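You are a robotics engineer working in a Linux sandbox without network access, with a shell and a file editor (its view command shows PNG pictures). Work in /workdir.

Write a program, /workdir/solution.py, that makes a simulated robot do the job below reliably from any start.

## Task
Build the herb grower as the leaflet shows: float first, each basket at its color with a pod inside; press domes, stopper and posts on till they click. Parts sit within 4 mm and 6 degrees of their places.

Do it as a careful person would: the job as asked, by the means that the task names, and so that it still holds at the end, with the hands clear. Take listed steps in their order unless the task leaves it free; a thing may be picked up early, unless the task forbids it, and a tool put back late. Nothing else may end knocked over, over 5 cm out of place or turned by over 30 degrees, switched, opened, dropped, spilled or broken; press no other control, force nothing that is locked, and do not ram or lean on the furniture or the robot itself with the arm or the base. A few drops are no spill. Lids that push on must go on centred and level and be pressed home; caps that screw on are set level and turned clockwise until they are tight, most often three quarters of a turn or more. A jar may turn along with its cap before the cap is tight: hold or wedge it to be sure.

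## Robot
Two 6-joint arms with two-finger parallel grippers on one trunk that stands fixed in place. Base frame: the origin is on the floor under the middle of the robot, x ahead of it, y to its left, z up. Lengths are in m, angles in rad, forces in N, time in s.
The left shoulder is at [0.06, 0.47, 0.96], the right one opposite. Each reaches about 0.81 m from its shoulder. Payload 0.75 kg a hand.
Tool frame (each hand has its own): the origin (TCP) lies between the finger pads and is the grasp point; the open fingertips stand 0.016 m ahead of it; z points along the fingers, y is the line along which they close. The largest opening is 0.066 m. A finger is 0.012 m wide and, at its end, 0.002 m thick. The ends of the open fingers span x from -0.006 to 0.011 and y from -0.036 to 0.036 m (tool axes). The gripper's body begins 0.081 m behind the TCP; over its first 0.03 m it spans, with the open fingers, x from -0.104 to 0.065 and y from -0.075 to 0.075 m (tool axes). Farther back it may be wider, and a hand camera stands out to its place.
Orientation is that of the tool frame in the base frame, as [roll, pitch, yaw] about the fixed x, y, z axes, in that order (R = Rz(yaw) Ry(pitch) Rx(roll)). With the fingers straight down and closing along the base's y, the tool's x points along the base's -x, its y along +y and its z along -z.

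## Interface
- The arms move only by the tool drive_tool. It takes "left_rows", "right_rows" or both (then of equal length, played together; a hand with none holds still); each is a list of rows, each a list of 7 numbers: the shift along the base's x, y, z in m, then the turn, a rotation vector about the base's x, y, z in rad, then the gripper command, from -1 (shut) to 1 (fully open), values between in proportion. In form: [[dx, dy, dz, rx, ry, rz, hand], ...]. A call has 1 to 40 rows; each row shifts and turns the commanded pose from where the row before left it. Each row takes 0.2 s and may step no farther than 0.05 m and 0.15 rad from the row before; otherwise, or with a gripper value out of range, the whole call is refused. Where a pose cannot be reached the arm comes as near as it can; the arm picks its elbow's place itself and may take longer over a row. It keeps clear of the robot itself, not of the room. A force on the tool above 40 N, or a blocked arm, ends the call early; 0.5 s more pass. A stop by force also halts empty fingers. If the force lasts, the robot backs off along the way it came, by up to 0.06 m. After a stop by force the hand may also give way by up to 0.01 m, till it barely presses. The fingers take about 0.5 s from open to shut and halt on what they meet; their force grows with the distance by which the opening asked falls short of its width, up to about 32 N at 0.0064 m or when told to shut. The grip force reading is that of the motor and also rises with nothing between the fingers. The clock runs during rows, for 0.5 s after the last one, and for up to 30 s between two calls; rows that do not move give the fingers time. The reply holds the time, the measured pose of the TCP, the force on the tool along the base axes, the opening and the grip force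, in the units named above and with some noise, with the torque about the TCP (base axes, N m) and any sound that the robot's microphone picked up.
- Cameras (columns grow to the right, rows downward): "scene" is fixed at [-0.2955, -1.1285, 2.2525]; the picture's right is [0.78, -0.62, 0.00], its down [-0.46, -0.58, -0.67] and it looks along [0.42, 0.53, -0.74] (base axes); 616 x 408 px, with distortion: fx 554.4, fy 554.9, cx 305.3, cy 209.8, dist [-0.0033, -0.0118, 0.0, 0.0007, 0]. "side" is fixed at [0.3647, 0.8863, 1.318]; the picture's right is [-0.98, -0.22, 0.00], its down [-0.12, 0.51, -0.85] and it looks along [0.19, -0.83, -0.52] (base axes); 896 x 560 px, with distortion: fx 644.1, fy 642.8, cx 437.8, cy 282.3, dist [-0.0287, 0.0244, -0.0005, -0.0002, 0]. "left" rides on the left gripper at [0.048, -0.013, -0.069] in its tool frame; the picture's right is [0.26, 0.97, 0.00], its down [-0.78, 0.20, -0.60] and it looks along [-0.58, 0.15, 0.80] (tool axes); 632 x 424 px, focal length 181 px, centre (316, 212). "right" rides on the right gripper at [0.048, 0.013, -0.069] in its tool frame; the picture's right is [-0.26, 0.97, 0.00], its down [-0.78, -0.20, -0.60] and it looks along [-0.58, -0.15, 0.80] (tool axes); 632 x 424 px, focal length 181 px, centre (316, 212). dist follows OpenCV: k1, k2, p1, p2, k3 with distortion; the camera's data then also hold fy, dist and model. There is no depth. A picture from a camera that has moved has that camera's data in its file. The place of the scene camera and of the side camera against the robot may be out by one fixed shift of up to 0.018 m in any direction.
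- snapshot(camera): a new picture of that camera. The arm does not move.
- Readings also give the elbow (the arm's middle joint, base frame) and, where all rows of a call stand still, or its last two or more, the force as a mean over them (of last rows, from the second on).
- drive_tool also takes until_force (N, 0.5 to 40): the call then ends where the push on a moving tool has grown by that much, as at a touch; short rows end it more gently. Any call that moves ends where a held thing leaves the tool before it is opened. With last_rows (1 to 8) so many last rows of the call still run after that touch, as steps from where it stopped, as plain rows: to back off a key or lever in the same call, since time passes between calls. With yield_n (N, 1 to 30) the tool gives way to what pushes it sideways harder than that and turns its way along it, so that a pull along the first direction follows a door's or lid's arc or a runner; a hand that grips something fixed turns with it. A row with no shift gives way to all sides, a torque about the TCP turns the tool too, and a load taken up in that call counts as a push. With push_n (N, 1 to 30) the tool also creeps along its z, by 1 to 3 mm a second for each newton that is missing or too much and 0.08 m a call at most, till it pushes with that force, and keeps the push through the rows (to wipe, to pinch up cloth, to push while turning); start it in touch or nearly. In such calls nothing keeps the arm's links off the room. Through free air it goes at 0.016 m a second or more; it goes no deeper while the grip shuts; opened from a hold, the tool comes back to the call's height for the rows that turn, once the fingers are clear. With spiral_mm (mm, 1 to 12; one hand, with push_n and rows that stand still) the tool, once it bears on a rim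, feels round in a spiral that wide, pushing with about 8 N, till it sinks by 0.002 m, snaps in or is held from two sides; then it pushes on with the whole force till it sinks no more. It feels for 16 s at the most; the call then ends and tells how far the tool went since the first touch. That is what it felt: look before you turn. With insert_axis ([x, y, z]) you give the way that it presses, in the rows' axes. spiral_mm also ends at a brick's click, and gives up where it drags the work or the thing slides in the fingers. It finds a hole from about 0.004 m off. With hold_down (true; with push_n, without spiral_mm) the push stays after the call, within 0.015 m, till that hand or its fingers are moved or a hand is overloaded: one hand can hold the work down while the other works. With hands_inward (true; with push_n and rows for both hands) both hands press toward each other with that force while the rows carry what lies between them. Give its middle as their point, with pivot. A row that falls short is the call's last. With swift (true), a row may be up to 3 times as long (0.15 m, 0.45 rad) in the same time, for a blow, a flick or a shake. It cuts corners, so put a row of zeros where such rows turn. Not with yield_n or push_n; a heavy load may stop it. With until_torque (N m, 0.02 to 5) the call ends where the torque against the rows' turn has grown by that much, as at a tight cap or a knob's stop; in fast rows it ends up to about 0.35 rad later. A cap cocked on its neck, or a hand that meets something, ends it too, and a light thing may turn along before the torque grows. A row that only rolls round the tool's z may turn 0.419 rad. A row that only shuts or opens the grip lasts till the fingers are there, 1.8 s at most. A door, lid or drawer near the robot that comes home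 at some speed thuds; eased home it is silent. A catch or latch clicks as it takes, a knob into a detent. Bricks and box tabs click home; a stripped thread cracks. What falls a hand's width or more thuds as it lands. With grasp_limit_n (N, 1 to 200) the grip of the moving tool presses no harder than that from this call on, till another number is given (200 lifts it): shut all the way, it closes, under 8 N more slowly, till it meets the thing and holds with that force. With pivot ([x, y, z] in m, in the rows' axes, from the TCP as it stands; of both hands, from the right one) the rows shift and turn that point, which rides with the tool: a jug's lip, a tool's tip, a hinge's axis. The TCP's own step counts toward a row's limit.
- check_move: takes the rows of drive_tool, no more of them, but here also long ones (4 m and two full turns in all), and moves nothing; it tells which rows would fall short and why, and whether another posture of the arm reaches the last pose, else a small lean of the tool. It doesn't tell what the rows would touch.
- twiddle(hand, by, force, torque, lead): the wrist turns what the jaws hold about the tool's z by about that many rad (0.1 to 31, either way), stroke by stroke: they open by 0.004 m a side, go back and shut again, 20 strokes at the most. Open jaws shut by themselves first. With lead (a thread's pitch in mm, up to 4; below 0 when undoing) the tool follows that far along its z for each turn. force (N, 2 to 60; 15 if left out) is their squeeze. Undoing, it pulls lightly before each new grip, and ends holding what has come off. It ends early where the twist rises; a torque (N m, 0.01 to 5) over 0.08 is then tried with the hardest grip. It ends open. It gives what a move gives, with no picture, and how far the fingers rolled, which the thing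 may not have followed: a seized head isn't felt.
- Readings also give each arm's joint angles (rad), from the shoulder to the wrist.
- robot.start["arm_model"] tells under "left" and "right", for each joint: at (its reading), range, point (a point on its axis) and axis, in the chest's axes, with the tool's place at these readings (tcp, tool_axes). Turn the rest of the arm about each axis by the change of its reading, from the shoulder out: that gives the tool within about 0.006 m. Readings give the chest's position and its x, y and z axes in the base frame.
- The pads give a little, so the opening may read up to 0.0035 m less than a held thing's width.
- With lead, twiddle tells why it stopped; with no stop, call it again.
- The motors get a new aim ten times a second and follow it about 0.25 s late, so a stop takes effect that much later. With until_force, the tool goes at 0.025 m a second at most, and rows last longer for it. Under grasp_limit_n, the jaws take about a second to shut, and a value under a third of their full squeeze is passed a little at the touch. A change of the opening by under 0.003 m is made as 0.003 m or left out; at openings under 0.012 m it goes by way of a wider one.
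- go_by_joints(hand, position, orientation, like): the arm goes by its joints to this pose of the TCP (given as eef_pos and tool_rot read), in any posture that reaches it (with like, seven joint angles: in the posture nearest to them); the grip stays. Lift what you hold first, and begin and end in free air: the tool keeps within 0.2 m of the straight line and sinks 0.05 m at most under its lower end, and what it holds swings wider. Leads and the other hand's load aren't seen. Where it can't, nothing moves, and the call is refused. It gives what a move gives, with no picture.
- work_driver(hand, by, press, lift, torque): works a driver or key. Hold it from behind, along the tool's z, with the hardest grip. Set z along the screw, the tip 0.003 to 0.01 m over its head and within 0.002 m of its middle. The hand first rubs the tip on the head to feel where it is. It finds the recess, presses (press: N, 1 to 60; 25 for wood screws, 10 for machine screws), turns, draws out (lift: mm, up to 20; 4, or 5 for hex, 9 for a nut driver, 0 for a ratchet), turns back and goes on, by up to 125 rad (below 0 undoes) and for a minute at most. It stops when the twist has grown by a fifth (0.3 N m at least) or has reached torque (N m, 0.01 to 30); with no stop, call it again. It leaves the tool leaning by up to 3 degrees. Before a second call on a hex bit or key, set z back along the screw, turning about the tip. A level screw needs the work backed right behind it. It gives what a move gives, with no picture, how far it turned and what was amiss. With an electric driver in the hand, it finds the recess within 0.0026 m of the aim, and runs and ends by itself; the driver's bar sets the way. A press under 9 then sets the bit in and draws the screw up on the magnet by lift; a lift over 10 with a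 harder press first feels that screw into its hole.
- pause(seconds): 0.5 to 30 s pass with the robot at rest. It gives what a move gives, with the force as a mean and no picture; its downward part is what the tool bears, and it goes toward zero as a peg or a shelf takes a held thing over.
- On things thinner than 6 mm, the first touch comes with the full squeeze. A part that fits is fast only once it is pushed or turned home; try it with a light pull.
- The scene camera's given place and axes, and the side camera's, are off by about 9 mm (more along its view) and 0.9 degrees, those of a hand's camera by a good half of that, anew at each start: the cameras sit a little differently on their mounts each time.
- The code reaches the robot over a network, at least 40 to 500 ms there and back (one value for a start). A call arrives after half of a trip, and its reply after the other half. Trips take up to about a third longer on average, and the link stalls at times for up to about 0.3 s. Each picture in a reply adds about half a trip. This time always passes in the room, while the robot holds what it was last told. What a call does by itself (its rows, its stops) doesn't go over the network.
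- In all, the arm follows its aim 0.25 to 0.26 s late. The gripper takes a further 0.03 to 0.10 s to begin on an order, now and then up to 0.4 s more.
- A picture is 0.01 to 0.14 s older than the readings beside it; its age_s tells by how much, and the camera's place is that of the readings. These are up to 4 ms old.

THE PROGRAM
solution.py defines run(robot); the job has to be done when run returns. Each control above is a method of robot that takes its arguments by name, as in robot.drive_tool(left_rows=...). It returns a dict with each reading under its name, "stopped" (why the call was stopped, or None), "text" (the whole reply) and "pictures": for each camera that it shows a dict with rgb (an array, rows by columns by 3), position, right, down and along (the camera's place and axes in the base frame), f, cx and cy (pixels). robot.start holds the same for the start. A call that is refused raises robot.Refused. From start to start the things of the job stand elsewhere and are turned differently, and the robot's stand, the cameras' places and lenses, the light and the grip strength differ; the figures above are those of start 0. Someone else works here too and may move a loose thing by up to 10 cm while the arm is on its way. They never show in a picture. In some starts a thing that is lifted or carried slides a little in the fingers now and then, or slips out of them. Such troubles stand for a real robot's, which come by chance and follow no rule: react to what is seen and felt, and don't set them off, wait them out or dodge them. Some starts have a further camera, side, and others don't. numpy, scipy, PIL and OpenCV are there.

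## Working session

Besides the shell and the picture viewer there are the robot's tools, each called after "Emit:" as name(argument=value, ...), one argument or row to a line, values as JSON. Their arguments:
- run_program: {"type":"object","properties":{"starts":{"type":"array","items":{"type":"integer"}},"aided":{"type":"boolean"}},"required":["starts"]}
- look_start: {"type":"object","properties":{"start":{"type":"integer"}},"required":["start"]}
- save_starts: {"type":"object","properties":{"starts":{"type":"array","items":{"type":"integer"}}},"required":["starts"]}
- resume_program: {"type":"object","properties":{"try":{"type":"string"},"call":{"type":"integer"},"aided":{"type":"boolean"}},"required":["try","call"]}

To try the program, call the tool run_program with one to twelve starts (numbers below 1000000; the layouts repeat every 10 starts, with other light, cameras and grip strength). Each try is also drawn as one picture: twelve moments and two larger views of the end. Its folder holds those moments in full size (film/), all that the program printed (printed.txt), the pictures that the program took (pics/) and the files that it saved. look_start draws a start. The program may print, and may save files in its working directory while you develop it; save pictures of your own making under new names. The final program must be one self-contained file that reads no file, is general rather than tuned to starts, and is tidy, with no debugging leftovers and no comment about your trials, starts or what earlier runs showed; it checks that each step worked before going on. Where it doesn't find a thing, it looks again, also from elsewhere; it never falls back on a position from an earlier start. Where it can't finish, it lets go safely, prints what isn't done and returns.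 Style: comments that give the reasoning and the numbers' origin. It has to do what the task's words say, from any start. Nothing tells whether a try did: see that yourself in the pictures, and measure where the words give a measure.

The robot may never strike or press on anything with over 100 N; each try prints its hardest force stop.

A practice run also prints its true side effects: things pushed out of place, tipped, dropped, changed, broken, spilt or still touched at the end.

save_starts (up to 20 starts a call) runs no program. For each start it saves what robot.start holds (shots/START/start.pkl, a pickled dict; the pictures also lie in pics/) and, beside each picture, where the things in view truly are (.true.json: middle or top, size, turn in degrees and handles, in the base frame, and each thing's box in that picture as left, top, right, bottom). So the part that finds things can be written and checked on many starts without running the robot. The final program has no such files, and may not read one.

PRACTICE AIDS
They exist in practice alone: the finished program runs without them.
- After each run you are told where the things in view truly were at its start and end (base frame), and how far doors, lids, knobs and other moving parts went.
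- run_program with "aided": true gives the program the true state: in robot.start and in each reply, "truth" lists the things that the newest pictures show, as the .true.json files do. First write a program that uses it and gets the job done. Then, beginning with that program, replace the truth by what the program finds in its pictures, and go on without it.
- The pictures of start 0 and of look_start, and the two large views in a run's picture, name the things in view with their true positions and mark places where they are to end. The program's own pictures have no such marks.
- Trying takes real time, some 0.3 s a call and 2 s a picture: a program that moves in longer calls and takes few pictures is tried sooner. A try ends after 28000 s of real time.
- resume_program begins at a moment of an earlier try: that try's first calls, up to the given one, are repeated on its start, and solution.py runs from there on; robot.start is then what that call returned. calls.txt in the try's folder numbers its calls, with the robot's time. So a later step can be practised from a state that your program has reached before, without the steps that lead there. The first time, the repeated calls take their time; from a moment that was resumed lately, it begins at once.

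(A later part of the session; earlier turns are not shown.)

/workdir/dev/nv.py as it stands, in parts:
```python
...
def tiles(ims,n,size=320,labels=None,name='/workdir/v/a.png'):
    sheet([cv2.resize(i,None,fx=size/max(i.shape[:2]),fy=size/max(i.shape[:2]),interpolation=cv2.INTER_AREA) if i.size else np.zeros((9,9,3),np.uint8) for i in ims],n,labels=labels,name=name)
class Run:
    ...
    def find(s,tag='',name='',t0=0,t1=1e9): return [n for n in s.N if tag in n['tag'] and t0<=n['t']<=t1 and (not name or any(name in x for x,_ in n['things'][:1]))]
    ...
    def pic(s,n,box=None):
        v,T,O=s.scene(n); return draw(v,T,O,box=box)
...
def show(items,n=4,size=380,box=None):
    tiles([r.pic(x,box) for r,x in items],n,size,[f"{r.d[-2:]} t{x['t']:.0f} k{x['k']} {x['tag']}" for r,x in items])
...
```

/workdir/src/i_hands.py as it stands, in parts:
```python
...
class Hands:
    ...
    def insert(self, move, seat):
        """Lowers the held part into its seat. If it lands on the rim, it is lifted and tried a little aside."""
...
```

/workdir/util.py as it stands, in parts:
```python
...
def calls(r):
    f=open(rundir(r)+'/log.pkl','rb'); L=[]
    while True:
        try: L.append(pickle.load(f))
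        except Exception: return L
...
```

View /workdir/v/a.png

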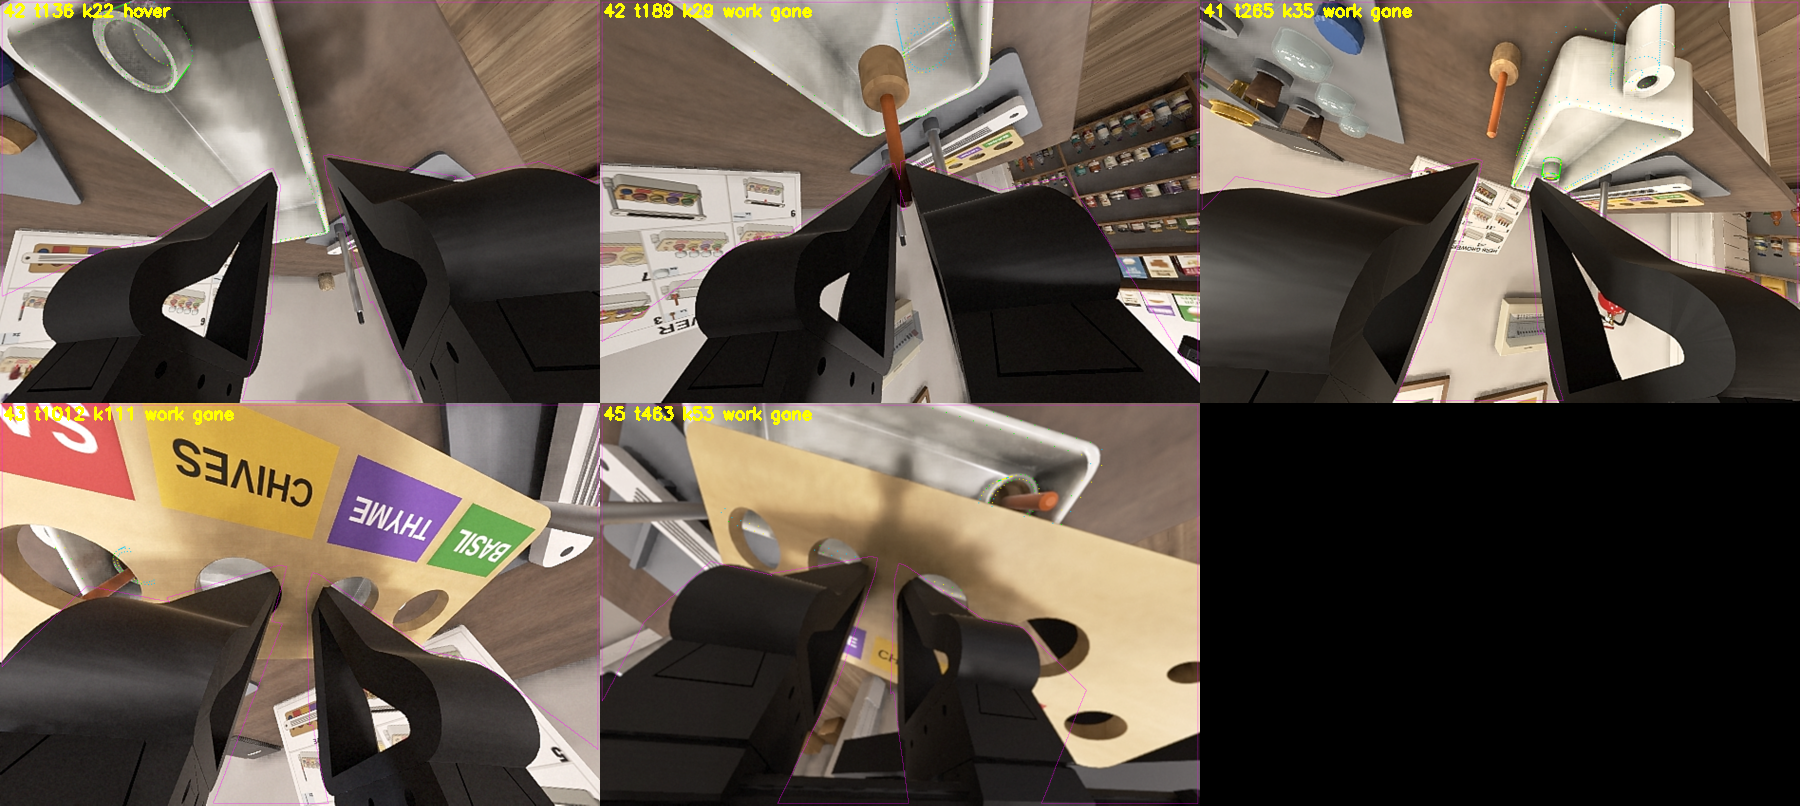

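```bash
cd /workdir; f(){ grep -v '^\S* *\[' runs/010_start$1/out.txt | awk -v a=$2 -v b=$3 '$1>=a && $1<=b' | sed -e 's/  */ /g' | cut -c1-${4:-125}; echo; }; f 44 700 830; f 46 1900 2000
```

```text
704 locate yellow basket 0.91 0.83 lean 73.94 [ 784.2 -284.6 759.7] [-0.2 1.8 -0.3]
704 improvise yellow basket [10. 6. -3. 16. 21. 44. 58. 39.] 3.5
704 pick yellow basket right 10
710 confirm yellow basket 0.86 0.8 [ 0. -0.1 0. ] [-0.5 -1.1 0.1]
715 down [ 0.1 -0.6 -1.5 2.5 -2.6 -1. ] tilt 44.85
718 shut yellow basket 23.1 0 9.1 [-0.1 -2.6 -3. 1.1 4.9 -2.4]
721 down [ 0.2 -1.6 -1.7 -3.2 0.9 0.9] tilt 44.85
722 down [-0.3 -1.5 -1.7 -1.2 5.8 -1. ] tilt 44.85
723 down [-0.3 -1.4 -1.6 -1.5 7.8 -0.5] tilt 44.85
726 shut yellow basket 25.7 0 9.4 [ 1.3 -1.7 1.8 -2.6 5.7 -0. ]
729 ! 311 stopped in row 7 (right hand): the held thing left the tool; the commanded pose is now the measured one
729 TROUBLE the yellow basket has slipped out
738 weak yellow basket 0.2 0.0 [ 781.8 -288.4 768.4]
748 locate yellow basket 0.61 0.72 lean 77.29 [ 777. -122.3 760.8] [ -4.9 166.9 -8.9]
755 confirm yellow basket 0.9 0.8 [ 1.3 4.4 -0.6] [ 0.2 -4. 4.4]
755 confirm pod 0.8 0.8 [-0.8 -0. -0.2] [ 0. 0. -0.2]
755 confirm dome 0.47 0.74 [-0.1 -0.5 -0. ] [0. 0. 0.1]
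755 improvise yellow basket [36. 1. -6. 9. 64. 59. 21. 54.] -inf
755 TROUBLE no hand can get at the yellow basket
755 improvise yellow basket [36. 1. -6. 9. 64. 59. 21. 54.] -inf
755 TROUBLE no hand can get at the yellow basket
755 improvise yellow basket [36. 1. -6. 9. 64. 59. 21. 54.] -inf
755 TROUBLE no hand can get at the yellow basket
755 improvise yellow basket [36. 1. -6. 9. 64. 59. 21. 54.] -inf
755 TROUBLE no hand can get at the yellow basket
755 improvise yellow basket [36. 1. -6. 9. 64. 59. 21. 54.] -inf
755 TROUBLE no hand can get at the yellow basket

1903 in hand stopper 0 0.57 0.84 first 0.57 0.84 [-0. 0.4 -0.5] [-0.2 -4.4 0. ] w 30.7
1903 confirm deck 0.91 0.2 [-0.6 -0.5 0.6] [0. 0. 0.]
1906 above (0, 0) [ 0.3 -0.1 13.9 0.6 4.5 -1.2] tilt 4.21
1908 lower 2.5 3.24 [ 1. -0.3 3.2 1.8 1.9 0.6] [1.6, -1.3, 4.8]
1909 lower -3.0 2.7 [ 1.1 -0.3 2.7 0.6 -5. -2.4] [6.5, -5.0, 15.5]
1910 press 4.5 [-0.1 -0.1 -0. -2. -2.2 -0.2] [0.3, -0.1, 14.6] 30.7
1912 press 9.0 [ 0. -0.1 -0.1 2. 2.4 -1.9] [-6.5, 6.3, 16.4] 30.7
1913 press 13.5 [ 0.1 -0.1 -0.4 -2.2 3.5 -2.5] [-2.4, 4.3, 24.8] 30.7
1915 short 3.18
1922 confirm deck 0.92 0.2 [-0. -0.1 0.3] [-0. -0. -0.]
1925 lower 3.0 8.82 [ 0.7 -2.6 8.8 -10.5 -8.8 -0.9] [3.0, -3.3, 12.1]
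1925 pushed stopper [ 0.7 -2.6 8.8 -10.5 -8.8 -0.9]
1936 confirm deck 0.91 0.2 [ 0.5 0. -1.3] [ 0. -0. 0.1]
1936 confirm stopper 0.59 0.81 [-1.4 -0.5 -2. ] [-3.7 -0.2 0. ]
1936 TROUBLE the stopper does not click
1936 seated? stopper [-0.5 -1.2 -0.7] 3.71
1940 confirm deck 0.91 0.2 [0. 0. 0.2] [-0. 0. 0.1]
1943 lower 3.0 8.61 [ 2.9 0.3 8.6 -5.1 -7.9 3.4] [1.8, -0.9, 11.3]
1943 pushed stopper [ 2.9 0.3 8.6 -5.1 -7.9 3.4]
1952 confirm deck 0.96 0.2 [-0.8 -0.1 0.7] [-0. -0. -0.]
1952 confirm stopper 0.7 0.84 [-1.1 -0.3 0.7] [ 0.8 1.5 -0.2]
1952 TROUBLE the stopper does not click
1952 seated? stopper [-0.7 -1.5 -0.6] 3.24
1957 confirm deck 0.8 0.2 [-0.1 -0.9 0.2] [ 0. -0. -0.1]
1962 lower 3.0 10.49 [ 0.7 -0.1 10.5 -4.4 -1.6 -1.2] [2.6, -1.4, 16.7]
1962 pushed stopper [ 0.7 -0.1 10.5 -4.4 -1.6 -1.2]
1970 confirm deck 0.94 0.2 [ 0.4 0.9 -0.4] [0. 0. 0.1]
1970 confirm stopper 0.66 0.84 [0.2 0.5 0.3] [0.1 0.1 0. ]
1970 seated? stopper [-0.9 -1.7 0.1] 3.19
1970 ===== post
1980 locate post 0.91 0.3 lean 0.09 [472.6 421. 834.1] [-0.1 -0.2 -0.1]
1980 confirm post 0.89 0.3 [-1. -0.3 0.8] [0. 0. 0.2]
1980 pick post left 1.23
1987 confirm post 0.4 0.3 [ 2.4 2.4 -0.1] [ 0. 0. -0.]
1994 ! 914 stopped in row 5 (left hand): the force on the tool passed its limit at 48 N (the readings are from after the stop
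1994 down [ -4.6 -11.9 -45.3 -10.5 21.8 -27.3] tilt 10.0
1997 TROUBLE the fingers did not close well on the post
```

```bash
cd /workdir; f(){ grep -v '^\S* *\[' runs/010_start$1/out.txt | awk -v a=$2 -v b=$3 '$1>=a && $1<=b' | sed -e 's/  */ /g' | cut -c1-${4:-125}; echo; }; f 46 1790 1902 | grep -v -e 'confirm dome' -e lower -e down | tail -22;  f 46 1997 2080 | grep -v 'down'; cat > /tmp/a.py <<'E'
import sys; sys.path.insert(0,'dev')
from nv import *
r=Run('010_start46')
ns=r.find('hover','stopper')[-1:]+r.find('held','stopper')[-1:]+r.find('measure','stopper')[:2]+r.find('inspect','post',1970,1990)[:2]+r.find('hover','post',1970,2080)[:2]
tiles([r.pic(x,60) for x in ns],4,400,[f"t{x['t']:.0f} {x['tag']}" for x in ns])
E
python /tmp/a.py
```

```text
1837 shut dome 40.8 40.2 9.8 [ 0.1 1.8 -0.3 1.6 0.3 -1.4]
1839 in hand dome 0 0.75 0.9 first 0.75 0.9 [0.4 0.1 0.6] [-0.5 -1. 0.1] w 40.8
1839 place dome left True 0.8
1846 in hand dome 0 0.74 0.24 first 0.74 0.24 [0.5 0. 0.9] [-0.5 -2.6 -0.2] w 40.8
1846 confirm deck 0.92 0.2 [-0.4 -0.5 -0.3] [ 0. -0. -0.]
1846 confirm red basket 0.92 0.79 [-0.9 -0.7 0. ] [ 0. 0. -1.6]
1848 above (0, 0) [ 0.4 -0.4 18.2 -3.3 3.2 -4. ] tilt 2.71
1853 press 4.5 [ 0.1 -0.1 -0.2 -0. 0. -0.1] [-1.7, 1.9, 12.9] 40.8
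1854 short 0.86
1861 confirm deck 0.93 0.2 [0.3 0.3 0. ] [ 0. -0. -0.]
1869 press 6 [-0.2 -0.2 -0.4 3.2 -2.2 1.1] [-1.5, 2.0, 16.0] 0.0
1870 ! 850 heard: snap
1870 press 11 [-0.1 0.1 -1.6 -0.3 1.4 2.2] [5.5, -4.0, 23.1] 0.0
1872 pushed dome [-0.3 0.1 -0.4 2.3 -2.1 2.7]
1874 ===== stopper
1883 locate stopper 0.74 0.83 lean 13.48 [494.4 29.7 751.6] [-0.1 1. 1.7]
1883 pick stopper left 0.97
1889 confirm stopper 0.78 0.84 [-0.6 0.1 -0. ] [-3.1 -2.8 0.1]
1896 shut stopper 30.7 29.4 32.9 [-1.8 1.5 -0.6 3.5 3. 4. ]
1898 in hand stopper 0 0.64 0.85 first 0.64 0.85 [ 0. 0.6 -0.5] [-0.2 -5. 0. ] w 30.7
1898 place stopper left True 1.0

1997 TROUBLE the fingers did not close well on the post
2006 weak post 0.46 0.3 [475.4 423.3 834.5]
2021 locate post 0.52 0.3 lean 1.78 [476.9 423.1 831.3] [ 1.8 -0.3 -2.7]
2032 confirm post 0.44 0.3 [-0.6 -1.8 -0.6] [ 0. 0. -0.1]
2032 confirm post 0.59 0.3 [0.7 0.2 0.9] [0. 0. 0.]
2032 pick post left 1.23
2041 confirm post 0.47 0.3 [ 2.3 1.1 -0.2] [0. 0. 0.]
2047 ! 936 stopped in row 4 (left hand): the force on the tool passed its limit at 56 N (the readings are from after the stop
2051 TROUBLE the fingers did not close well on the post
2059 locate post 0.53 0.3 lean 1.18 [478.4 421.6 830.7] [-0.2 -0.8 0.2]
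2059 confirm post 0.86 0.3 [-0.3 0.3 -0.7] [0. 0. 0.]
2059 pick post left 1.23
2067 confirm post 0.41 0.3 [ 1.2 -0.6 -0. ] [0. 0. 0.1]
2070 ! 946 stopped in row 5 (left hand): the force on the tool passed its limit at 65 N (the readings are from after the stop
2074 TROUBLE the fingers did not close well on the post
```

View /workdir/v/a.png

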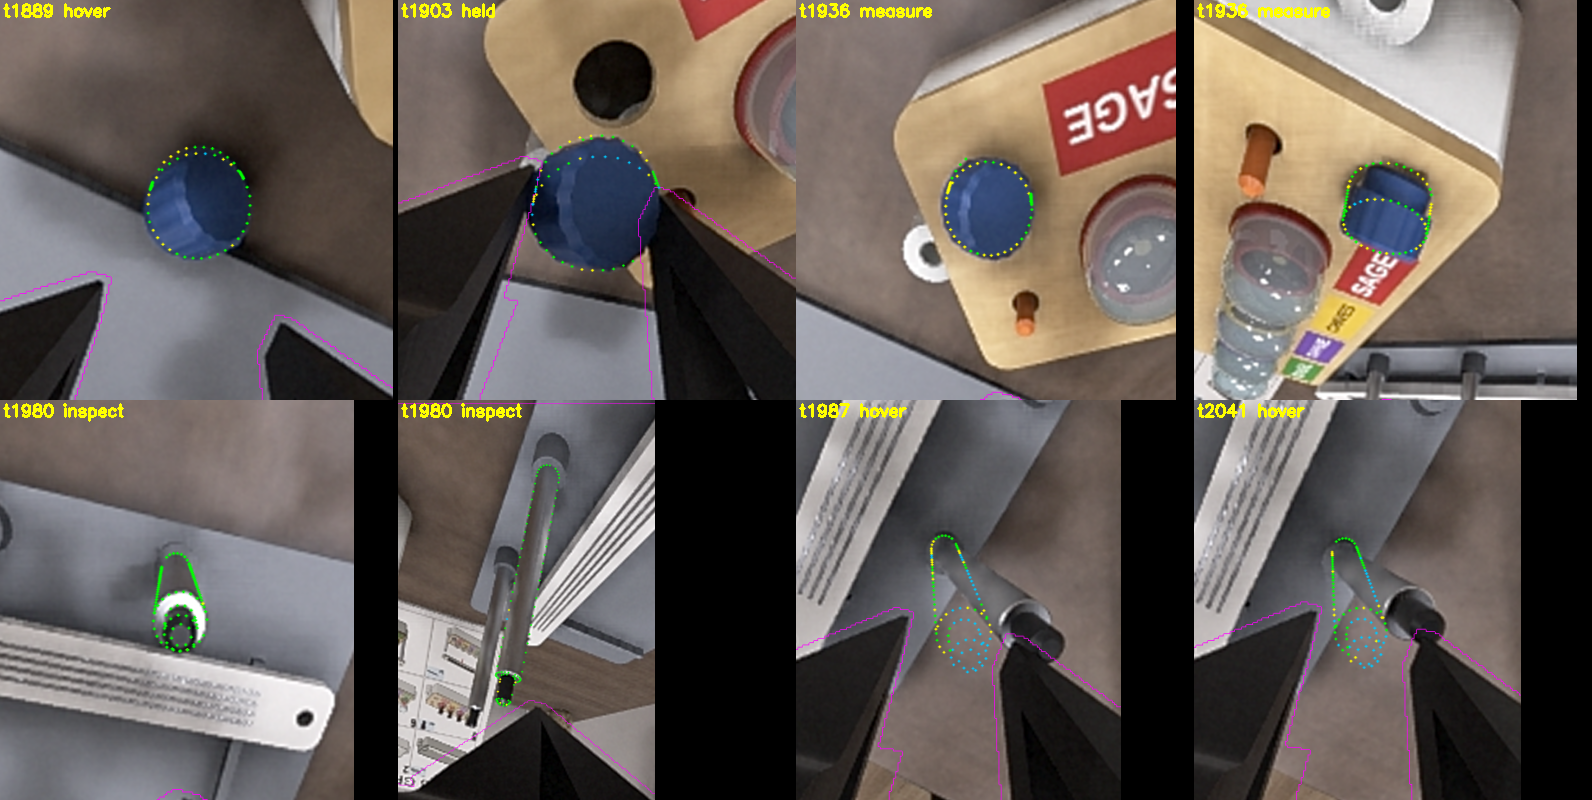

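```bash
cd /workdir; f(){ grep -v '^\S* *\[' runs/010_start$1/out.txt | awk -v a=$2 -v b=$3 '$1>=a && $1<=b' | sed -e 's/  */ /g' | cut -c1-${4:-110}; echo; }; grep -n 'TROUBLE\|force on' runs/010_start49/out.txt runs/010_start41/out.txt runs/010_start48/out.txt | cut -c1-100; t=$(grep 'force on' runs/010_start49/out.txt | head -1 | cut -d' ' -f1); f 49 $((t-60)) $((t+25)) | grep -v -e 'confirm deck' -e down; f 48 1535 1580 | grep -v 'confirm deck'
```

```text
runs/010_start49/out.txt:35:147 TROUBLE the trough is not where it was
runs/010_start49/out.txt:284:653 TROUBLE the fingers did not close well on the yellow basket
runs/010_start49/out.txt:616:1333    ! 646 stopped in row 3 (left hand): the force on the tool passe
runs/010_start49/out.txt:623:1342 TROUBLE the dome does not click
runs/010_start49/out.txt:633:1361 TROUBLE the dome does not click
runs/010_start49/out.txt:1006:2052 TROUBLE the lamp bar does not go in
runs/010_start49/out.txt:1119:2206 TROUBLE the lamp bar does not go in
runs/010_start49/out.txt:1233:2365 TROUBLE the lamp bar does not go in
runs/010_start49/out.txt:1350:2517 TROUBLE the lamp bar does not go in
runs/010_start49/out.txt:1462:2677 TROUBLE the lamp bar does not go in
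runs/010_start49/out.txt:1578:2839 TROUBLE the lamp bar does not go in
runs/010_start41/out.txt:78:265 TROUBLE the trough is not where it was
runs/010_start41/out.txt:708:1556 TROUBLE the dome does not click
runs/010_start41/out.txt:728:1599 TROUBLE the fingers did not close well on the dome
runs/010_start41/out.txt:748:1646 TROUBLE the fingers did not close well on the dome
runs/010_start41/out.txt:780:1709    ! 846 stopped in row 4 (left hand): the force on the tool passe
runs/010_start41/out.txt:787:1720 TROUBLE the dome does not click
runs/010_start48/out.txt:601:1552 TROUBLE the dome is not where it was
runs/010_start48/out.txt:616:1592 TROUBLE the dome is not where it was
runs/010_start48/out.txt:624:1606 TROUBLE the dome is not where it was
runs/010_start48/out.txt:632:1620 TROUBLE the dome is not where it was
1286 locate dome 0.66 0.77 lean 5.45 [416.4 -67.9 757.2] [4.7 1.9 3.1]
1286 confirm stopper 0.92 0.79 [-0.3 -0.1 0.1] [0. 0. 0.1]
1286 pick dome left 2.83
1290 confirm dome 0.67 0.68 [ 0. -0.4 0.1] [0. 0. 0.4]
1297 shut dome 40.7 40.2 9.5 [-1.2 1.5 -4.4 4.6 1.9 1.7]
1302 shut dome 40.7 40.2 10.2 [ 0.9 0.4 1.5 5.4 -0.5 1.8]
1304 in hand dome 0 0.48 0.52 first 0.48 0.52 [ 0.2 0.6 -0.1] [-2. 9.8 1.2] w 40.7
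1304 place dome left True 2.34
1309 in hand dome 0 0.6 0.38 first 0.6 0.38 [ 0.1 1.1 -0.6] [-0.6 5.8 0.4] w 40.7
1309 confirm purple basket 0.87 0.61 [ 0.2 -0.1 -0. ] [ 0. 0. -0.6]
1311 above (0, 0) [ 0.4 0.5 18.1 -2. 0.4 4.3] tilt 26.07
1313 lower 6.0 7.18 [ 0. 0.7 7.2 -2.9 -2.1 2.3] [-1.8, 2.6, 6.8]
1314 lower -3.0 3.28 [ 1.4 -0.6 3.2 -10.5 -4.9 5.4] [0.7, 1.2, 11.2]
1316 press 4.5 [-0.1 0.3 -2.3 7.4 -7.7 -8.7] [0.0, 0.1, 9.4] 40.8
1317 short 0.81
1328 lower 3.0 8.6 [ 0. -0.4 8.6 -5.3 -4.5 -2.4] [1.4, -2.0, 11.9]
1330 press 6 [-0. 0.1 0. -5.7 -2.9 2.5] [6.0, -5.6, 17.2] 0.0
1331 press 11 [ 0.3 -0.1 0. -2.1 3.5 2.9] [-10.1, 8.3, 17.5] 0.0
1332 press 16 [ 0.4 -0. -0.1 -1.6 -1.5 -0.1] [6.9, -4.7, 32.0] 0.0
1333 ! 646 stopped in row 3 (left hand): the force on the tool passed its limit at 40 N (the readings are from
1333 press 21 [-0.2 0.3 0.2 -2.2 0.6 0.4] [-9.7, 8.8, -1.0] 0.0
1334 pushed dome [-0.1 -0.2 9.1 -6.8 -3.2 -1.9]
1342 confirm dome 0.59 0.39 [ 0.4 -0.3 -1.4] [1.6 1.8 0.1]
1342 TROUBLE the dome does not click
1342 seated? dome [ 1.9 -0.1 -2.4] 2.38
1350 lower 3.0 11.21 [ 0. -0.2 11.2 -5.3 -8.2 2.4] [6.3, -4.9, 13.9]
1350 pushed dome [ 0. -0.2 11.2 -5.3 -8.2 2.4]

1544 locate dome 0.71 0.62 lean 2.44 [362.9 59.7 756.8] [-0.5 1.6 1.4]
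1544 confirm stopper 0.92 0.86 [-0.1 -0. 0. ] [ 0. 0. -0.1]
1544 pick dome left 1.02
1552 confirm dome 0.13 0.0 [-0. -2.1 0.1] [0. 0. 0.]
1552 TROUBLE the dome is not where it was
1559 weak dome 0.41 0.0 [392.9 1.6 725.3]
1559 weak dome 0.12 0.0 [360.4 60.4 759.8]
1559 weak dome 0.13 0.0 [408.4 4.3 767.1]
1575 locate dome 0.63 0.59 lean 1.91 [362.3 158.5 756.4] [-0.6 98.8 -0.4]
```

```bash
cd /workdir; f(){ grep -v '^\S* *\[' runs/010_start$1/out.txt | awk -v a=$2 -v b=$3 '$1>=a && $1<=b' | sed -e 's/  */ /g' | cut -c1-${4:-110}; echo; }; f 48 1576 1640 | grep -v -e 'confirm deck' -e 'confirm stopper'| head -22; python - <<'E'
import re,glob,numpy as np
D={};W={};H={};I={}
for f in sorted(glob.glob('/workdir/runs/010_start*/out.txt')):
    prev=''
    for l in open(f):
        if re.match(r'\d+ +\[',l): 
            m=re.match(r'\d+ confirm (?:\w+ )?(basket|pod|dome|stopper|post|float|deck|bar|trough) ([\d.]+) ([\d.]+)',prev)
            if 'hover' in l and m: H.setdefault(m[1],[]).append(float(m[2]))
            prev=l; continue
        m=re.match(r'\d+ in hand (?:\w+ )?(\w+) (\d+) ([\d.]+) .*\] \[(.*)\] w ([\d.]+)',l)
        if m and 'shut' in prev: D.setdefault(m[1],[]).append((float(m[3]),abs(float(m[4].split()[1]))))
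        m=re.match(r'\d+ locate (?:\w+ )?(basket|pod|dome|stopper|post|float|deck|bar|trough) ([\d.]+) ([\d.]+) lean ([\d.]+).*\] \[',l)
        if m: I.setdefault(m[1],[]).append(float(m[2]))
        m=re.match(r'\d+ shut (?:\w+ )?([a-z]+) ([\d.]+) ([\d.]+)',l)
        if m and float(m[3]): W.setdefault((m[1],m[3]),[]).append(float(m[2])-float(m[3]))
        prev=l
q=[0,5,15,50,90]
for k,v in D.items(): v=np.array(v); print(k,len(v),'hand',np.percentile(v[:,0],q).round(2),'swing',np.percentile(v[:,1],[50,90,100]).round(1),'hover',np.percentile(H[k],q).round(2),'inspect',np.percentile(I[k],q).round(2))
for k,v in W.items(): print(k,len(v),np.percentile(v,[0,10,50,90,100]).round(1))
E
```

```text
1587 confirm dome 0.63 0.55 [1.1 0.9 1.6] [ 0. 0. -0.1]
1587 pick dome left 1.02
1592 confirm dome 0.59 0.13 [-1.1 -0. 0. ] [ 0. 0. -0.3]
1592 TROUBLE the dome is not where it was
1601 locate dome 0.62 0.45 lean 4.12 [364.7 159.8 758.8] [1.2 0.4 0.8]
1601 pick dome left 1.02
1606 confirm dome 0.59 0.12 [-0.8 -0.5 0. ] [0. 0. 0.6]
1606 TROUBLE the dome is not where it was
1614 locate dome 0.58 0.41 lean 1.96 [364.8 160.2 759. ] [0.2 0.4 0.2]
1614 pick dome left 1.02
1620 confirm dome 0.59 0.1 [-1. -0.6 0. ] [0. 0. 0.7]
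1620 TROUBLE the dome is not where it was
1628 locate dome 0.58 0.51 lean 2.27 [364.9 160.4 758.9] [ 0. 0.2 -0.1]
1628 pick dome left 1.02
1633 confirm dome 0.6 0.16 [-1. -0.8 0. ] [0. 0. 0.8]
1637 down [ 0.4 0.2 0. -0.1 3.5 4. ] tilt 10.0
1640 shut dome 40.4 40.2 9.4 [ 1.4 0.5 -0.1 -2.5 1.3 0.8]

float 20 hand [0.3  0.55 0.76 0.83 0.91] swing [ 0.6  1.7 21.4] hover [0.77 0.79 0.8  0.85 0.9 ] inspect [0.81 0.88 0.9  0.94 0.95]
deck 30 hand [0.8  0.89 0.92 0.94 0.95] swing [0.3 0.8 2.7] hover [0.58 0.64 0.69 0.78 0.95] inspect [0.7  0.75 0.86 0.93 0.98]
basket 60 hand [0.36 0.68 0.78 0.85 0.89] swing [0.8 2.5 4.1] hover [0.21 0.74 0.81 0.88 0.91] inspect [0.5  0.68 0.8  0.9  0.94]
pod 53 hand [0.51 0.67 0.72 0.81 0.85] swing [0.6 1.8 4.3] hover [0.64 0.72 0.78 0.83 0.87] inspect [0.59 0.75 0.84 0.89 0.93]
dome 52 hand [0.39 0.46 0.54 0.62 0.74] swing [1.4 4.  9.8] hover [0.13 0.48 0.59 0.68 0.75] inspect [0.44 0.51 0.59 0.67 0.75]
stopper 12 hand [0.64 0.69 0.73 0.76 0.83] swing [ 4.4  6.2 22.7] hover [0.78 0.81 0.85 0.89 0.91] inspect [0.74 0.83 0.92 0.93 0.94]
post 15 hand [0.66 0.66 0.68 0.79 0.82] swing [0.6 1.  2.4] hover [0.4  0.41 0.73 0.82 0.87] inspect [0.52 0.53 0.69 0.8  0.88]
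bar 11 hand [0.83 0.84 0.85 0.88 0.91] swing [0.1 0.4 0.4] hover [0.8  0.85 0.9  0.91 0.92] inspect [0.85 0.86 0.87 0.88 0.92]
('trough', '5.5') 8 [0.2 0.3 0.4 0.4 0.4]
('float', '7.4') 22 [-1.  -0.9 -0.8 -0.8 -0.7]
('deck', '18.5') 30 [-1.7 -1.7 -1.7 -1.6 -1.5]
('basket', '34.8') 65 [-34.8  -0.8  -0.6  -0.5   3.2]
('pod', '24.5') 60 [-1.7 -1.4 -0.9 -0.7 -0.4]
('dome', '40.2') 66 [-0.6  0.1  0.5  4.   4.7]
('stopper', '29.4') 12 [-1.2 -1.2 -0.9 -0.8  1.3]
('post', '14.8') 15 [-1.6 -1.5 -1.3 -1.2 -1.2]
('post', '8.4') 3 [-1.  -1.  -0.9 -0.8 -0.8]
('bar', '40.0') 11 [-0.7 -0.7 -0.7 -0.6 -0.6]
```

```bash
cd /workdir; for s in 40 44 47 48 49 51; do t=$(grep '===== yellow' runs/010_start$s/out.txt | cut -d' ' -f1); [ -n "$t" ] && echo == $s && python dev/tr.py 010_start$s $t $((t+130)) yellow 'small' 'improv|shut|TROUBLE|in hand|pick|set down' | sed -e 's/  */ /g' -e 's/first.* w / w /' -e 's/TRUE \[[^]]*\]//' | cut -c1-150 | head -9; done; python - <<'E'
import sys; sys.path.insert(0,'/workdir'); import util
for nm,kw,rep in util.calls('/workdir/runs/010_start44'):
    if 714<rep.get('time_s',0)<740 and rep.get('truth'):
        t=[x for x in rep['truth'] if 'yellow' in x['name']]
        print(rep['time_s'],rep['right_eef_pos'],rep['right_grip_width'],t and (t[0]['centre'],t[0]['yaw'],t[0]['tilt']))
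E
```

```text
== 40
747 improvise yellow basket [25. 6. -3. 15. 18. 42. 46. 48.] 5.3 
747 pick yellow basket right 10 
763 shut yellow basket 29.4 0 9.6 [ 0.2 -0.3 -1. -2.4 5.1 -2. ] 
765 in hand yellow basket 0 0.85 0.7  w 29.1 
775 in hand yellow basket 0 0.75 0.81  w 29.1 
782 set down [ 1.8 1.6 -1.7 11.6 -5. -5.3] [426. -84.1 751.6] 
787 [93] set down 
797 pick yellow basket left 4.43 
816 pick yellow basket left 4.03 
== 44
704 improvise yellow basket [10. 6. -3. 16. 21. 44. 58. 39.] 3.5 
704 pick yellow basket right 10 
718 shut yellow basket 23.1 0 9.1 [-0.1 -2.6 -3. 1.1 4.9 -2.4] 
726 shut yellow basket 25.7 0 9.4 [ 1.3 -1.7 1.8 -2.6 5.7 -0. ] 
729 TROUBLE the yellow basket has slipped out 
755 improvise yellow basket [36. 1. -6. 9. 64. 59. 21. 54.] -inf 
755 TROUBLE no hand can get at the yellow basket 
755 improvise yellow basket [36. 1. -6. 9. 64. 59. 21. 54.] -inf 
755 TROUBLE no hand can get at the yellow basket 
== 48
719 pick yellow basket right 4.16 
737 shut yellow basket 34.3 34.8 10.3 [-1. 0. -0.8 3.6 -1.6 -5.8] 
740 in hand yellow basket 0 0.84 0.62  w 34.3 
750 in hand yellow basket 0 0.93 0.69  w 34.3 
756 set down [ 0.9 1.9 4.2 3.3 -10.2 3. ] [362. 56. 738.7] 
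762 [83] set down 
762 pick yellow basket left 1.2 
779 pick yellow basket left 0.8 
798 shut yellow basket 34.4 34.8 10.1 [-0.2 -0.4 0.3 -0.6 1.3 2.6] 
== 49
625 improvise yellow basket [ 54. 4. -3. 13. -5. 50. -27. 66.] 5.5 
625 pick yellow basket right 10 
646 shut yellow basket 38.8 0 9.2 [-0.9 -1. -4.8 -2.2 8.3 -2.2] 
653 TROUBLE the fingers did not close well on the yellow basket 
659 improvise yellow basket [ 54. 5. -2. 9. -2. 49. -28. 63.] 5.3 
659 pick yellow basket right 10 
676 shut yellow basket 37.3 0 9.6 [ 0.7 -0.7 -1.8 -7.8 1.6 2.5] 
678 in hand yellow basket 0 0.36 0.36  w 37.3 
688 in hand yellow basket 4 0.54 0.57  w 37.2 
== 51
825 pick yellow basket right 2.32 
844 shut yellow basket 34.3 34.8 10.0 [ 0.4 -0.2 1. 1.8 1.2 -0.4] 
846 in hand yellow basket 0 0.86 0.52  w 34.3 
864 in hand yellow basket 0 0.86 0.6  w 34.3 
871 set down [ 0.3 0.6 -1.5 1.7 -5.5 -1. ] [426. -24. 742.2] 
876 [92] set down 
876 pick yellow basket left 1.42 
894 pick yellow basket left 1.02 
914 shut yellow basket 34.0 34.8 10.2 [ -0.3 -2.6 1.5 -10.8 -6.6 -4.4] 
715.3 [0.7555, -0.2763, 0.7658] 0.0393 ([0.78, -0.281, 0.757], -113.0, 77)
718.1 [0.7557, -0.2742, 0.7673] 0.0231 ([0.783, -0.284, 0.758], -138.0, 77)
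719.8 [0.7564, -0.2743, 0.7678] 0.0393 ([0.777, -0.291, 0.758], -136.0, 77)
721.1 [0.7554, -0.2752, 0.766] 0.0389 ([0.777, -0.292, 0.757], -136.0, 77)
722.1 [0.7559, -0.2752, 0.766] 0.0389 ([0.777, -0.292, 0.757], -136.0, 77)
723.2 [0.7559, -0.2753, 0.7659] 0.0389 ([0.777, -0.292, 0.757], -136.0, 77)
725.8 [0.7542, -0.275, 0.7625] 0.0257 ([0.778, -0.29, 0.758], -136.0, 76)
728.9 [0.7531, -0.2757, 0.8165] 0.0 ([0.755, -0.105, 0.758], 81.0, 77)
730.4 [0.7529, -0.2762, 0.8161] 0.0 ([0.773, -0.115, 0.758], 140.0, 77)
732.0 [0.7524, -0.2771, 0.8412] 0.0 ([0.773, -0.115, 0.758], 140.0, 77)
734.9 [0.7151, -0.2894, 0.8697] 0.0 ([0.773, -0.115, 0.758], 140.0, 77)
738.2 [0.7381, -0.3294, 0.8723] 0.0 ([0.773, -0.115, 0.758], 140.0, 77)
```

```bash
cd /workdir; cat > /tmp/a.py <<'E'
import sys; sys.path.insert(0,'dev')
from nv import *
it=[]
for s in (40,44,49):
    r=Run(f'010_start{s}'); it+=[(r,r.find('inspect','yellow')[0]),(r,r.find('hover','yellow')[0])]+[(r,n) for n in (r.find('held','yellow') or r.find('inspect','yellow')[2:])[:1]]
show(it,3,520,box=130)
E
python /tmp/a.py
```

```text
(no output)
```

View /workdir/v/a.png

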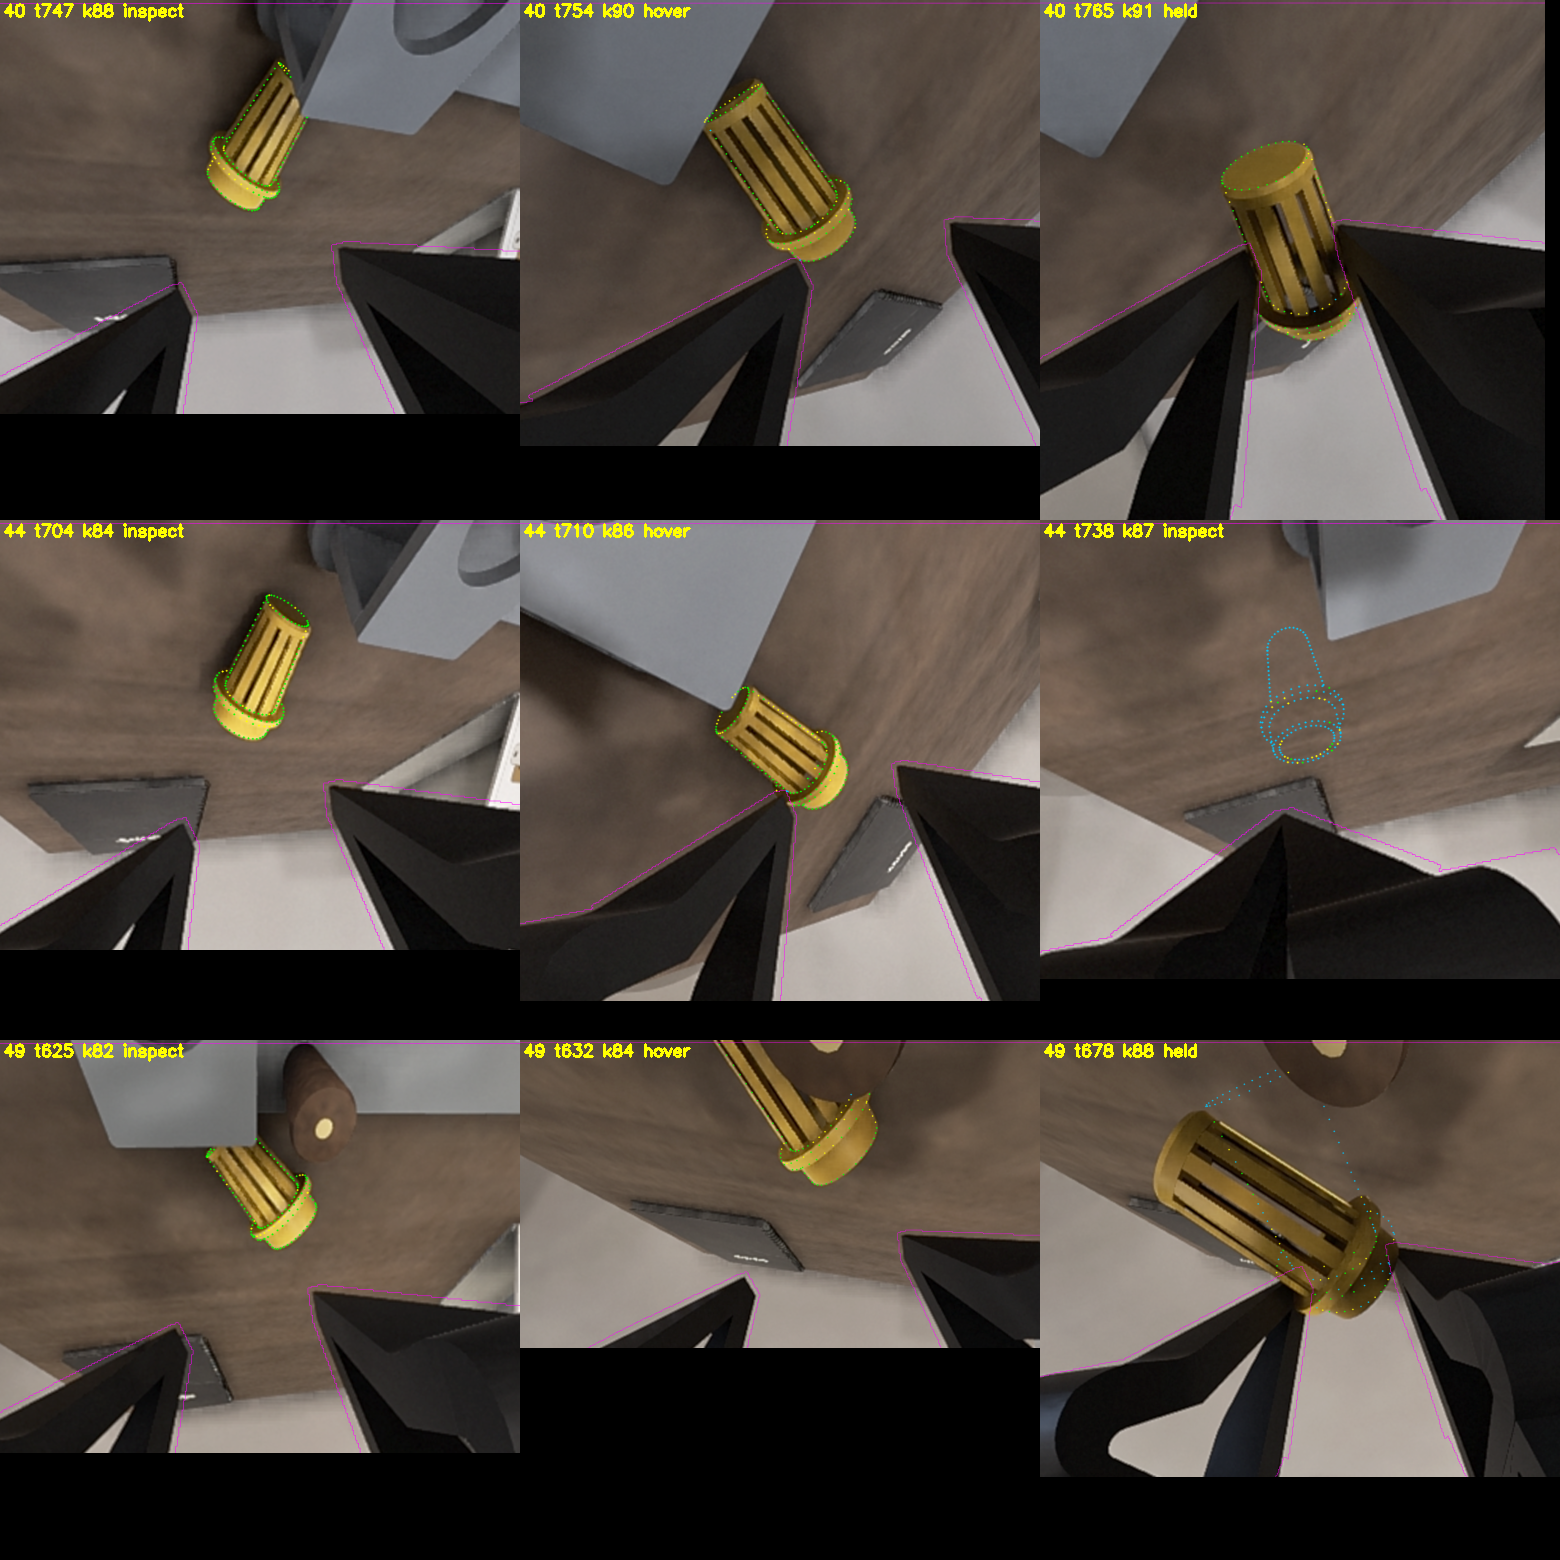

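```bash
cd /workdir; f(){ grep -v '^\S* *\[' runs/010_start$1/out.txt | awk -v a=$2 -v b=$3 '$1>=a && $1<=b' | sed -e 's/  */ /g' | cut -c1-${4:-100}; echo; }; f 41 1505 1560 | grep -v -e 'confirm deck' -e down -e place; f 40 415 450| grep -v -e 'confirm [pd]'; f 51 630 656 | grep -v -e 'confirm [pd]'; grep -c 'left the tool' runs/009_start*/out.txt runs/010_start*/out.txt | grep -v ':0'; sed -n '1,/^def ranked/p' src/e_find.py | grep -v '^$'
```

```text
1505 in hand dome 0 0.71 0.28 first 0.71 0.28 [-0.9 -0.2 -1.1] [ 0.3 4.2 -0.1] w 39.6
1505 confirm purple basket 0.93 0.7 [ 0.2 -0. -0. ] [-0. 0. -1.4]
1510 above (0, 0) [ 0.3 -0.1 18.3 2. -3. 3.4] tilt 14.07
1512 lower 6.0 9.98 [ 0.3 -1.2 10. -7.3 -1.8 -1.9] [-5.1, 3.0, 9.5]
1512 short 9.98
1516 in hand dome 0 0.56 0.56 first 0.56 0.56 [-0.6 -0.3 -0.5] [-0.3 4.7 0.1] w 38.9
1516 confirm purple basket 0.93 0.69 [-0.2 0.1 0. ] [-0. -0. -2.2]
1521 above (0, 0) [-0.2 0.4 18.2 1.9 -1.6 -1.9] tilt 14.62
1523 lower 6.0 9.35 [ 0.1 -0.7 9.3 -2.7 -0.9 1.6] [1.0, 0.0, 11.2]
1526 lower -3.0 0.29 [ 0.8 -0.5 0.3 -9.3 -1.5 5.6] [6.3, -4.9, 11.8]
1527 press 4.5 [-0.1 0.1 -0. 2.1 -7.6 2. ] [9.3, -6.8, 14.3] 36.0
1528 short 0.43
1542 lower 3.0 3.86 [ 0. -0.1 3.9 1.4 2.9 2.2] [1.9, -1.5, 4.5]
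1543 lower -3.0 -2.65 [-0.2 0.4 -2.6 1.4 2.9 1.3] [1.2, -2.1, 4.3]
1544 lower -6.0 -6.35 [-0. 0.4 -6.4 4.2 3. -1.3] [2.3, -1.6, 4.9]
1544 pushed dome [-0. 0.4 -6.4 4.2 3. -1.3]
1556 confirm dome 0.54 0.26 [ 0.5 -0.4 -0.2] [1.9 3.5 0.1]
1556 TROUBLE the dome does not click

415 down [ 0.2 -0.4 1.3 -2.8 -2.1 1.2] tilt 10.0
418 shut purple basket 34.2 34.8 9.5 [-0.7 0.6 -3.9 -1.6 -0.2 2.7]
420 down [-0.2 0.6 -2.3 -1.7 -0.2 2.1] tilt 10.0
422 down [-0.2 0.6 -2.5 -1.7 -0.2 2.1] tilt 10.0
423 down [-0.2 0.6 -2.7 -0.2 1.1 2.1] tilt 10.0
425 shut purple basket 34.2 34.8 9.8 [-1.5 1.2 -4.9 2.5 5.7 2.4]
428 down [-0.7 0.4 -2.5 -1.4 2.6 2.2] tilt 10.0
430 shut purple basket 34.2 34.8 10.0 [-1.5 0.9 -7.1 -1.7 4.7 3.9]
437 TROUBLE the fingers did not close well on the purple basket
444 locate purple basket 0.89 0.79 lean 0.89 [429.5 -27.9 770.2] [ 1.5 -1.7 0.1]
444 confirm stopper 0.91 0.86 [-0.2 0.1 0.4] [ 0. 0. -0.]
444 pick purple basket left 1.02

632 locate red basket 0.95 0.83 lean 0.52 [426.1 -23.5 769.6] [-0.4 0. -1.7]
632 pick red basket left 1.02
638 confirm red basket 0.87 0.76 [-1. 0.2 0. ] [ 0. 0. -1.1]
645 down [ 1.7 -0.1 -0.2 -1.8 -2.2 5.3] tilt 10.0
649 shut red basket 0.0 34.8 7.0 [ 2.1 -0.8 1.6 -4. -4.8 0.2]
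654 TROUBLE the fingers did not close well on the red basket

runs/009_start33/out.txt:1
runs/010_start44/out.txt:1
# ---------------------------------------------------------------- finding things
CELL = 3 * MM
def white_of(views):
    """What a camera makes of white: the brightest 3 % of its pixels show the trough, lamp or leaflet.
    The cast is taken from those that are not overexposed."""
    def brightest(colours):
        return hue_of(np.median(colours[colours.min(1) >= np.percentile(colours.min(1), 97)], 0))
    colours = np.vstack([view.rgb[view.clear > 0][::7] for view in views])
    return np.append(brightest(colours[colours.max(1) < 245])[:2], brightest(colours)[2])
def votes(views, paints, points):
    """For each point, the share of the pictures that show one of the paints there; near ones count more."""
    agree, total = 0, 0.3
    for view in views:
        pixels, depth = view.project(points)
        weight = view.at(view.clear, pixels) * (depth > 0.03) * 0.3 / np.maximum(norm(points - view.eye), 0.2)
        agree, total = agree + weight * view.at(view.shows(paints), pixels), total + weight
    return agree / total
def grid(low, high, z, cell=CELL):
    x, y = np.meshgrid(np.arange(low[0], high[0], cell), np.arange(low[1], high[1], cell), indexing="ij")
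    return np.stack([x, y, 0 * x + z], -1)
def stencil(thing, z):
    """A level cut through a thing: above 0 within its outline, below 0 in a band around it."""
    half = CELL * np.ceil(thing.shape.radius / CELL + 5)
    solid = thing.distance(grid((-half, -half), (half + CELL / 2,) * 2, z)) < 1 * MM
    inside = np.zeros(solid.shape, np.uint8)
    cv2.drawContours(inside, cv2.findContours(np.uint8(solid), cv2.RETR_EXTERNAL, cv2.CHAIN_APPROX_NONE)[0], -1, 1, -1)
    away = cv2.distanceTransform(1 - inside, cv2.DIST_L2, 5)
    band = (away > 1) & (away < 5.5)
    return np.float32(inside / max(inside.sum(), 1) - band / max(band.sum(), 1))
def guesses(thing, views, table, low, high, places):
    """Poses at which the thing's outline holds much of its paint and little lies around it."""
    shape, ways, scores = thing.shape, [], []
    for lean, support in shape.rests:
        model = thing.at(shape.resting((table + support) * UP, lean))
        if shape.round:
            heights = table + support + np.ptp(carry(model.pose, shape.skin)[:, 2]) * np.array([0.3, 0.6, 0.88])
        else:
            heights = table + support + np.array([1 * MM, shape.solids[0].top - 1 * MM])
        layers = [(np.float32(votes(views, thing.paints, grid(low, high, z))), stencil(model, z)) for z in heights]
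        yaws = np.arange(0.0, 360, 4 if not shape.round else 15 if np.sin(lean) > 0.1 else 360)
        ways.append(np.array([shape.resting(support * UP, lean, yaw * DEG) for yaw in yaws]))
        scores.append(np.array([np.mean([matched(share, cut, yaw) for share, cut in layers], 0) for yaw in yaws]))
    spots, found = grid(low, high, table), []
    best = np.max([own.max(0) for own in scores], 0)
    for _ in range(places):
        if best.max() < 0.05:
            break
        apart = 0.7 * min(shape.radius, 0.045) if shape.round else 0.07
        near = norm(spots - spots[np.unravel_index(best.argmax(), best.shape)]) < apart
        best[near] = 0
        # Paint tells poorly which end is which, so each way of resting there gets its chance.
        for own_ways, own in zip(ways, scores):
            here = own[:, near]
            way, spot = np.unravel_index(np.argsort(-here, axis=None)[:60 * len(here)], here.shape)
            poses = shifted(own_ways[way], spots[near][spot])
            merit = here[way, spot] - (overhang(thing, poses, views) if shape.round else 0)
            for _ in range(4 if shape.round else 2):
                if np.isfinite(merit.max()):
                    found.append(poses[merit.argmax()])
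                    axis = 2 if shape.round else 0
                    merit[poses[:, :3, axis] @ found[-1][:3, axis] > np.cos(25 * DEG if shape.round else 1.5)] = -np.inf
    return found
def matched(share, cut, yaw):
    turned = cv2.warpAffine(cut, cv2.getRotationMatrix2D((len(cut) // 2,) * 2, yaw, 1), cut.shape)
    return cv2.filter2D(share, -1, turned, borderType=cv2.BORDER_CONSTANT)
def overhang(thing, poses, views):
    """How far the thing would stick out of its paint at each pose, in mm on average. Only the table's
    paint is surely behind it; any other may be something in front, and counts half."""
    points = carry(poses, thing.shape.skin[::len(thing.shape.skin) // 50 + 1])
    near, total = showing(thing.at(poses[0]), views)[:8], 0
    for view in near:
        pixels, depth = view.project(points)
        away = cv2.distanceTransform(np.uint8(~view.shows(thing.paints)), cv2.DIST_L2, 3)
        off = np.minimum(view.at(away, pixels) * depth / view.f / MM, 5) * view.at(view.clear, pixels)
        total += (off * (0.5 + 0.5 * view.at(view.shows(["table"]), pixels))).mean(1) / len(near)
    return total
def spread(thing, shift, height, lean, yaw):
    """How far a thing may be off (mm and degrees), turning about its middle."""
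    S = np.diag([shift * MM, shift * MM, height * MM, lean * DEG, lean * DEG, yaw * DEG])
    S[:3, 3:] = np.cross(S[3:, 3:].T, thing.pose[:3, 3] - thing.middle).T
    return S
def likeness(thing, views, others):
    """How well the thing's outline and the patch of its paint overlap in the pictures, 0 to 1."""
    if not thing.paints:
        return 0.3              # bare metal mirrors its surroundings; its edges alone have to tell
    radius, paints = thing.shape.radius, thing.paints
    trays = [other.distance(thing.middle[None], 1)[0] for other in others if other.shape in (SMALL_TRAY, LARGE_TRAY)]
    if thing.shape.clear and trays and min(trays) > 0.03:
        paints = paints + ["grey"]          # on anything darker than the tray a dome looks like the tray
    across, depths = np.linspace(-1.15, 1.15, 15) * radius, np.arange(-radius, radius, 3 * MM)
    both, either = 0, 5
    for view in views:
        sight = unit(thing.middle - view.eye)
        u = unit(np.cross(sight, view.camera[:3, 1] + view.camera[:3, 0]))
        points = (thing.middle + across[:, None, None] * u + across[:, None] * np.cross(sight, u)).reshape(-1, 3)
        pixels, depth = view.project(points)
        seen = (view.at(view.clear, pixels) > 0) & (depth > 0.03)
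        if seen.any():
            walk = points[seen, None] + depths[:, None] * unit(points[seen] - view.eye)[:, None]
            solid = thing.distance(walk, 0) < 0
            covered, painted = solid.any(1), view.at(view.shows(paints), pixels[seen])
            first = np.where(covered[:, None], walk[np.arange(len(walk)), solid.argmax(1)], points[seen])
            counts = view.unhidden(first, others)
            both, either = both + (covered & painted)[counts].sum(), either + (covered | painted)[counts].sum()
    return both / either
def showing(thing, views):
    """The pictures that show some of the thing, the nearest first."""
    points = carry(thing.pose, thing.shape.skin)
    views = [view for view in views if view.at(view.clear, view.project(points)[0]).mean() > (0.3 if thing.shape.round else 0.12)]
    return sorted(views, key=lambda view: norm(view.eye - thing.middle))
def ranked(thing, poses, views, others):
```

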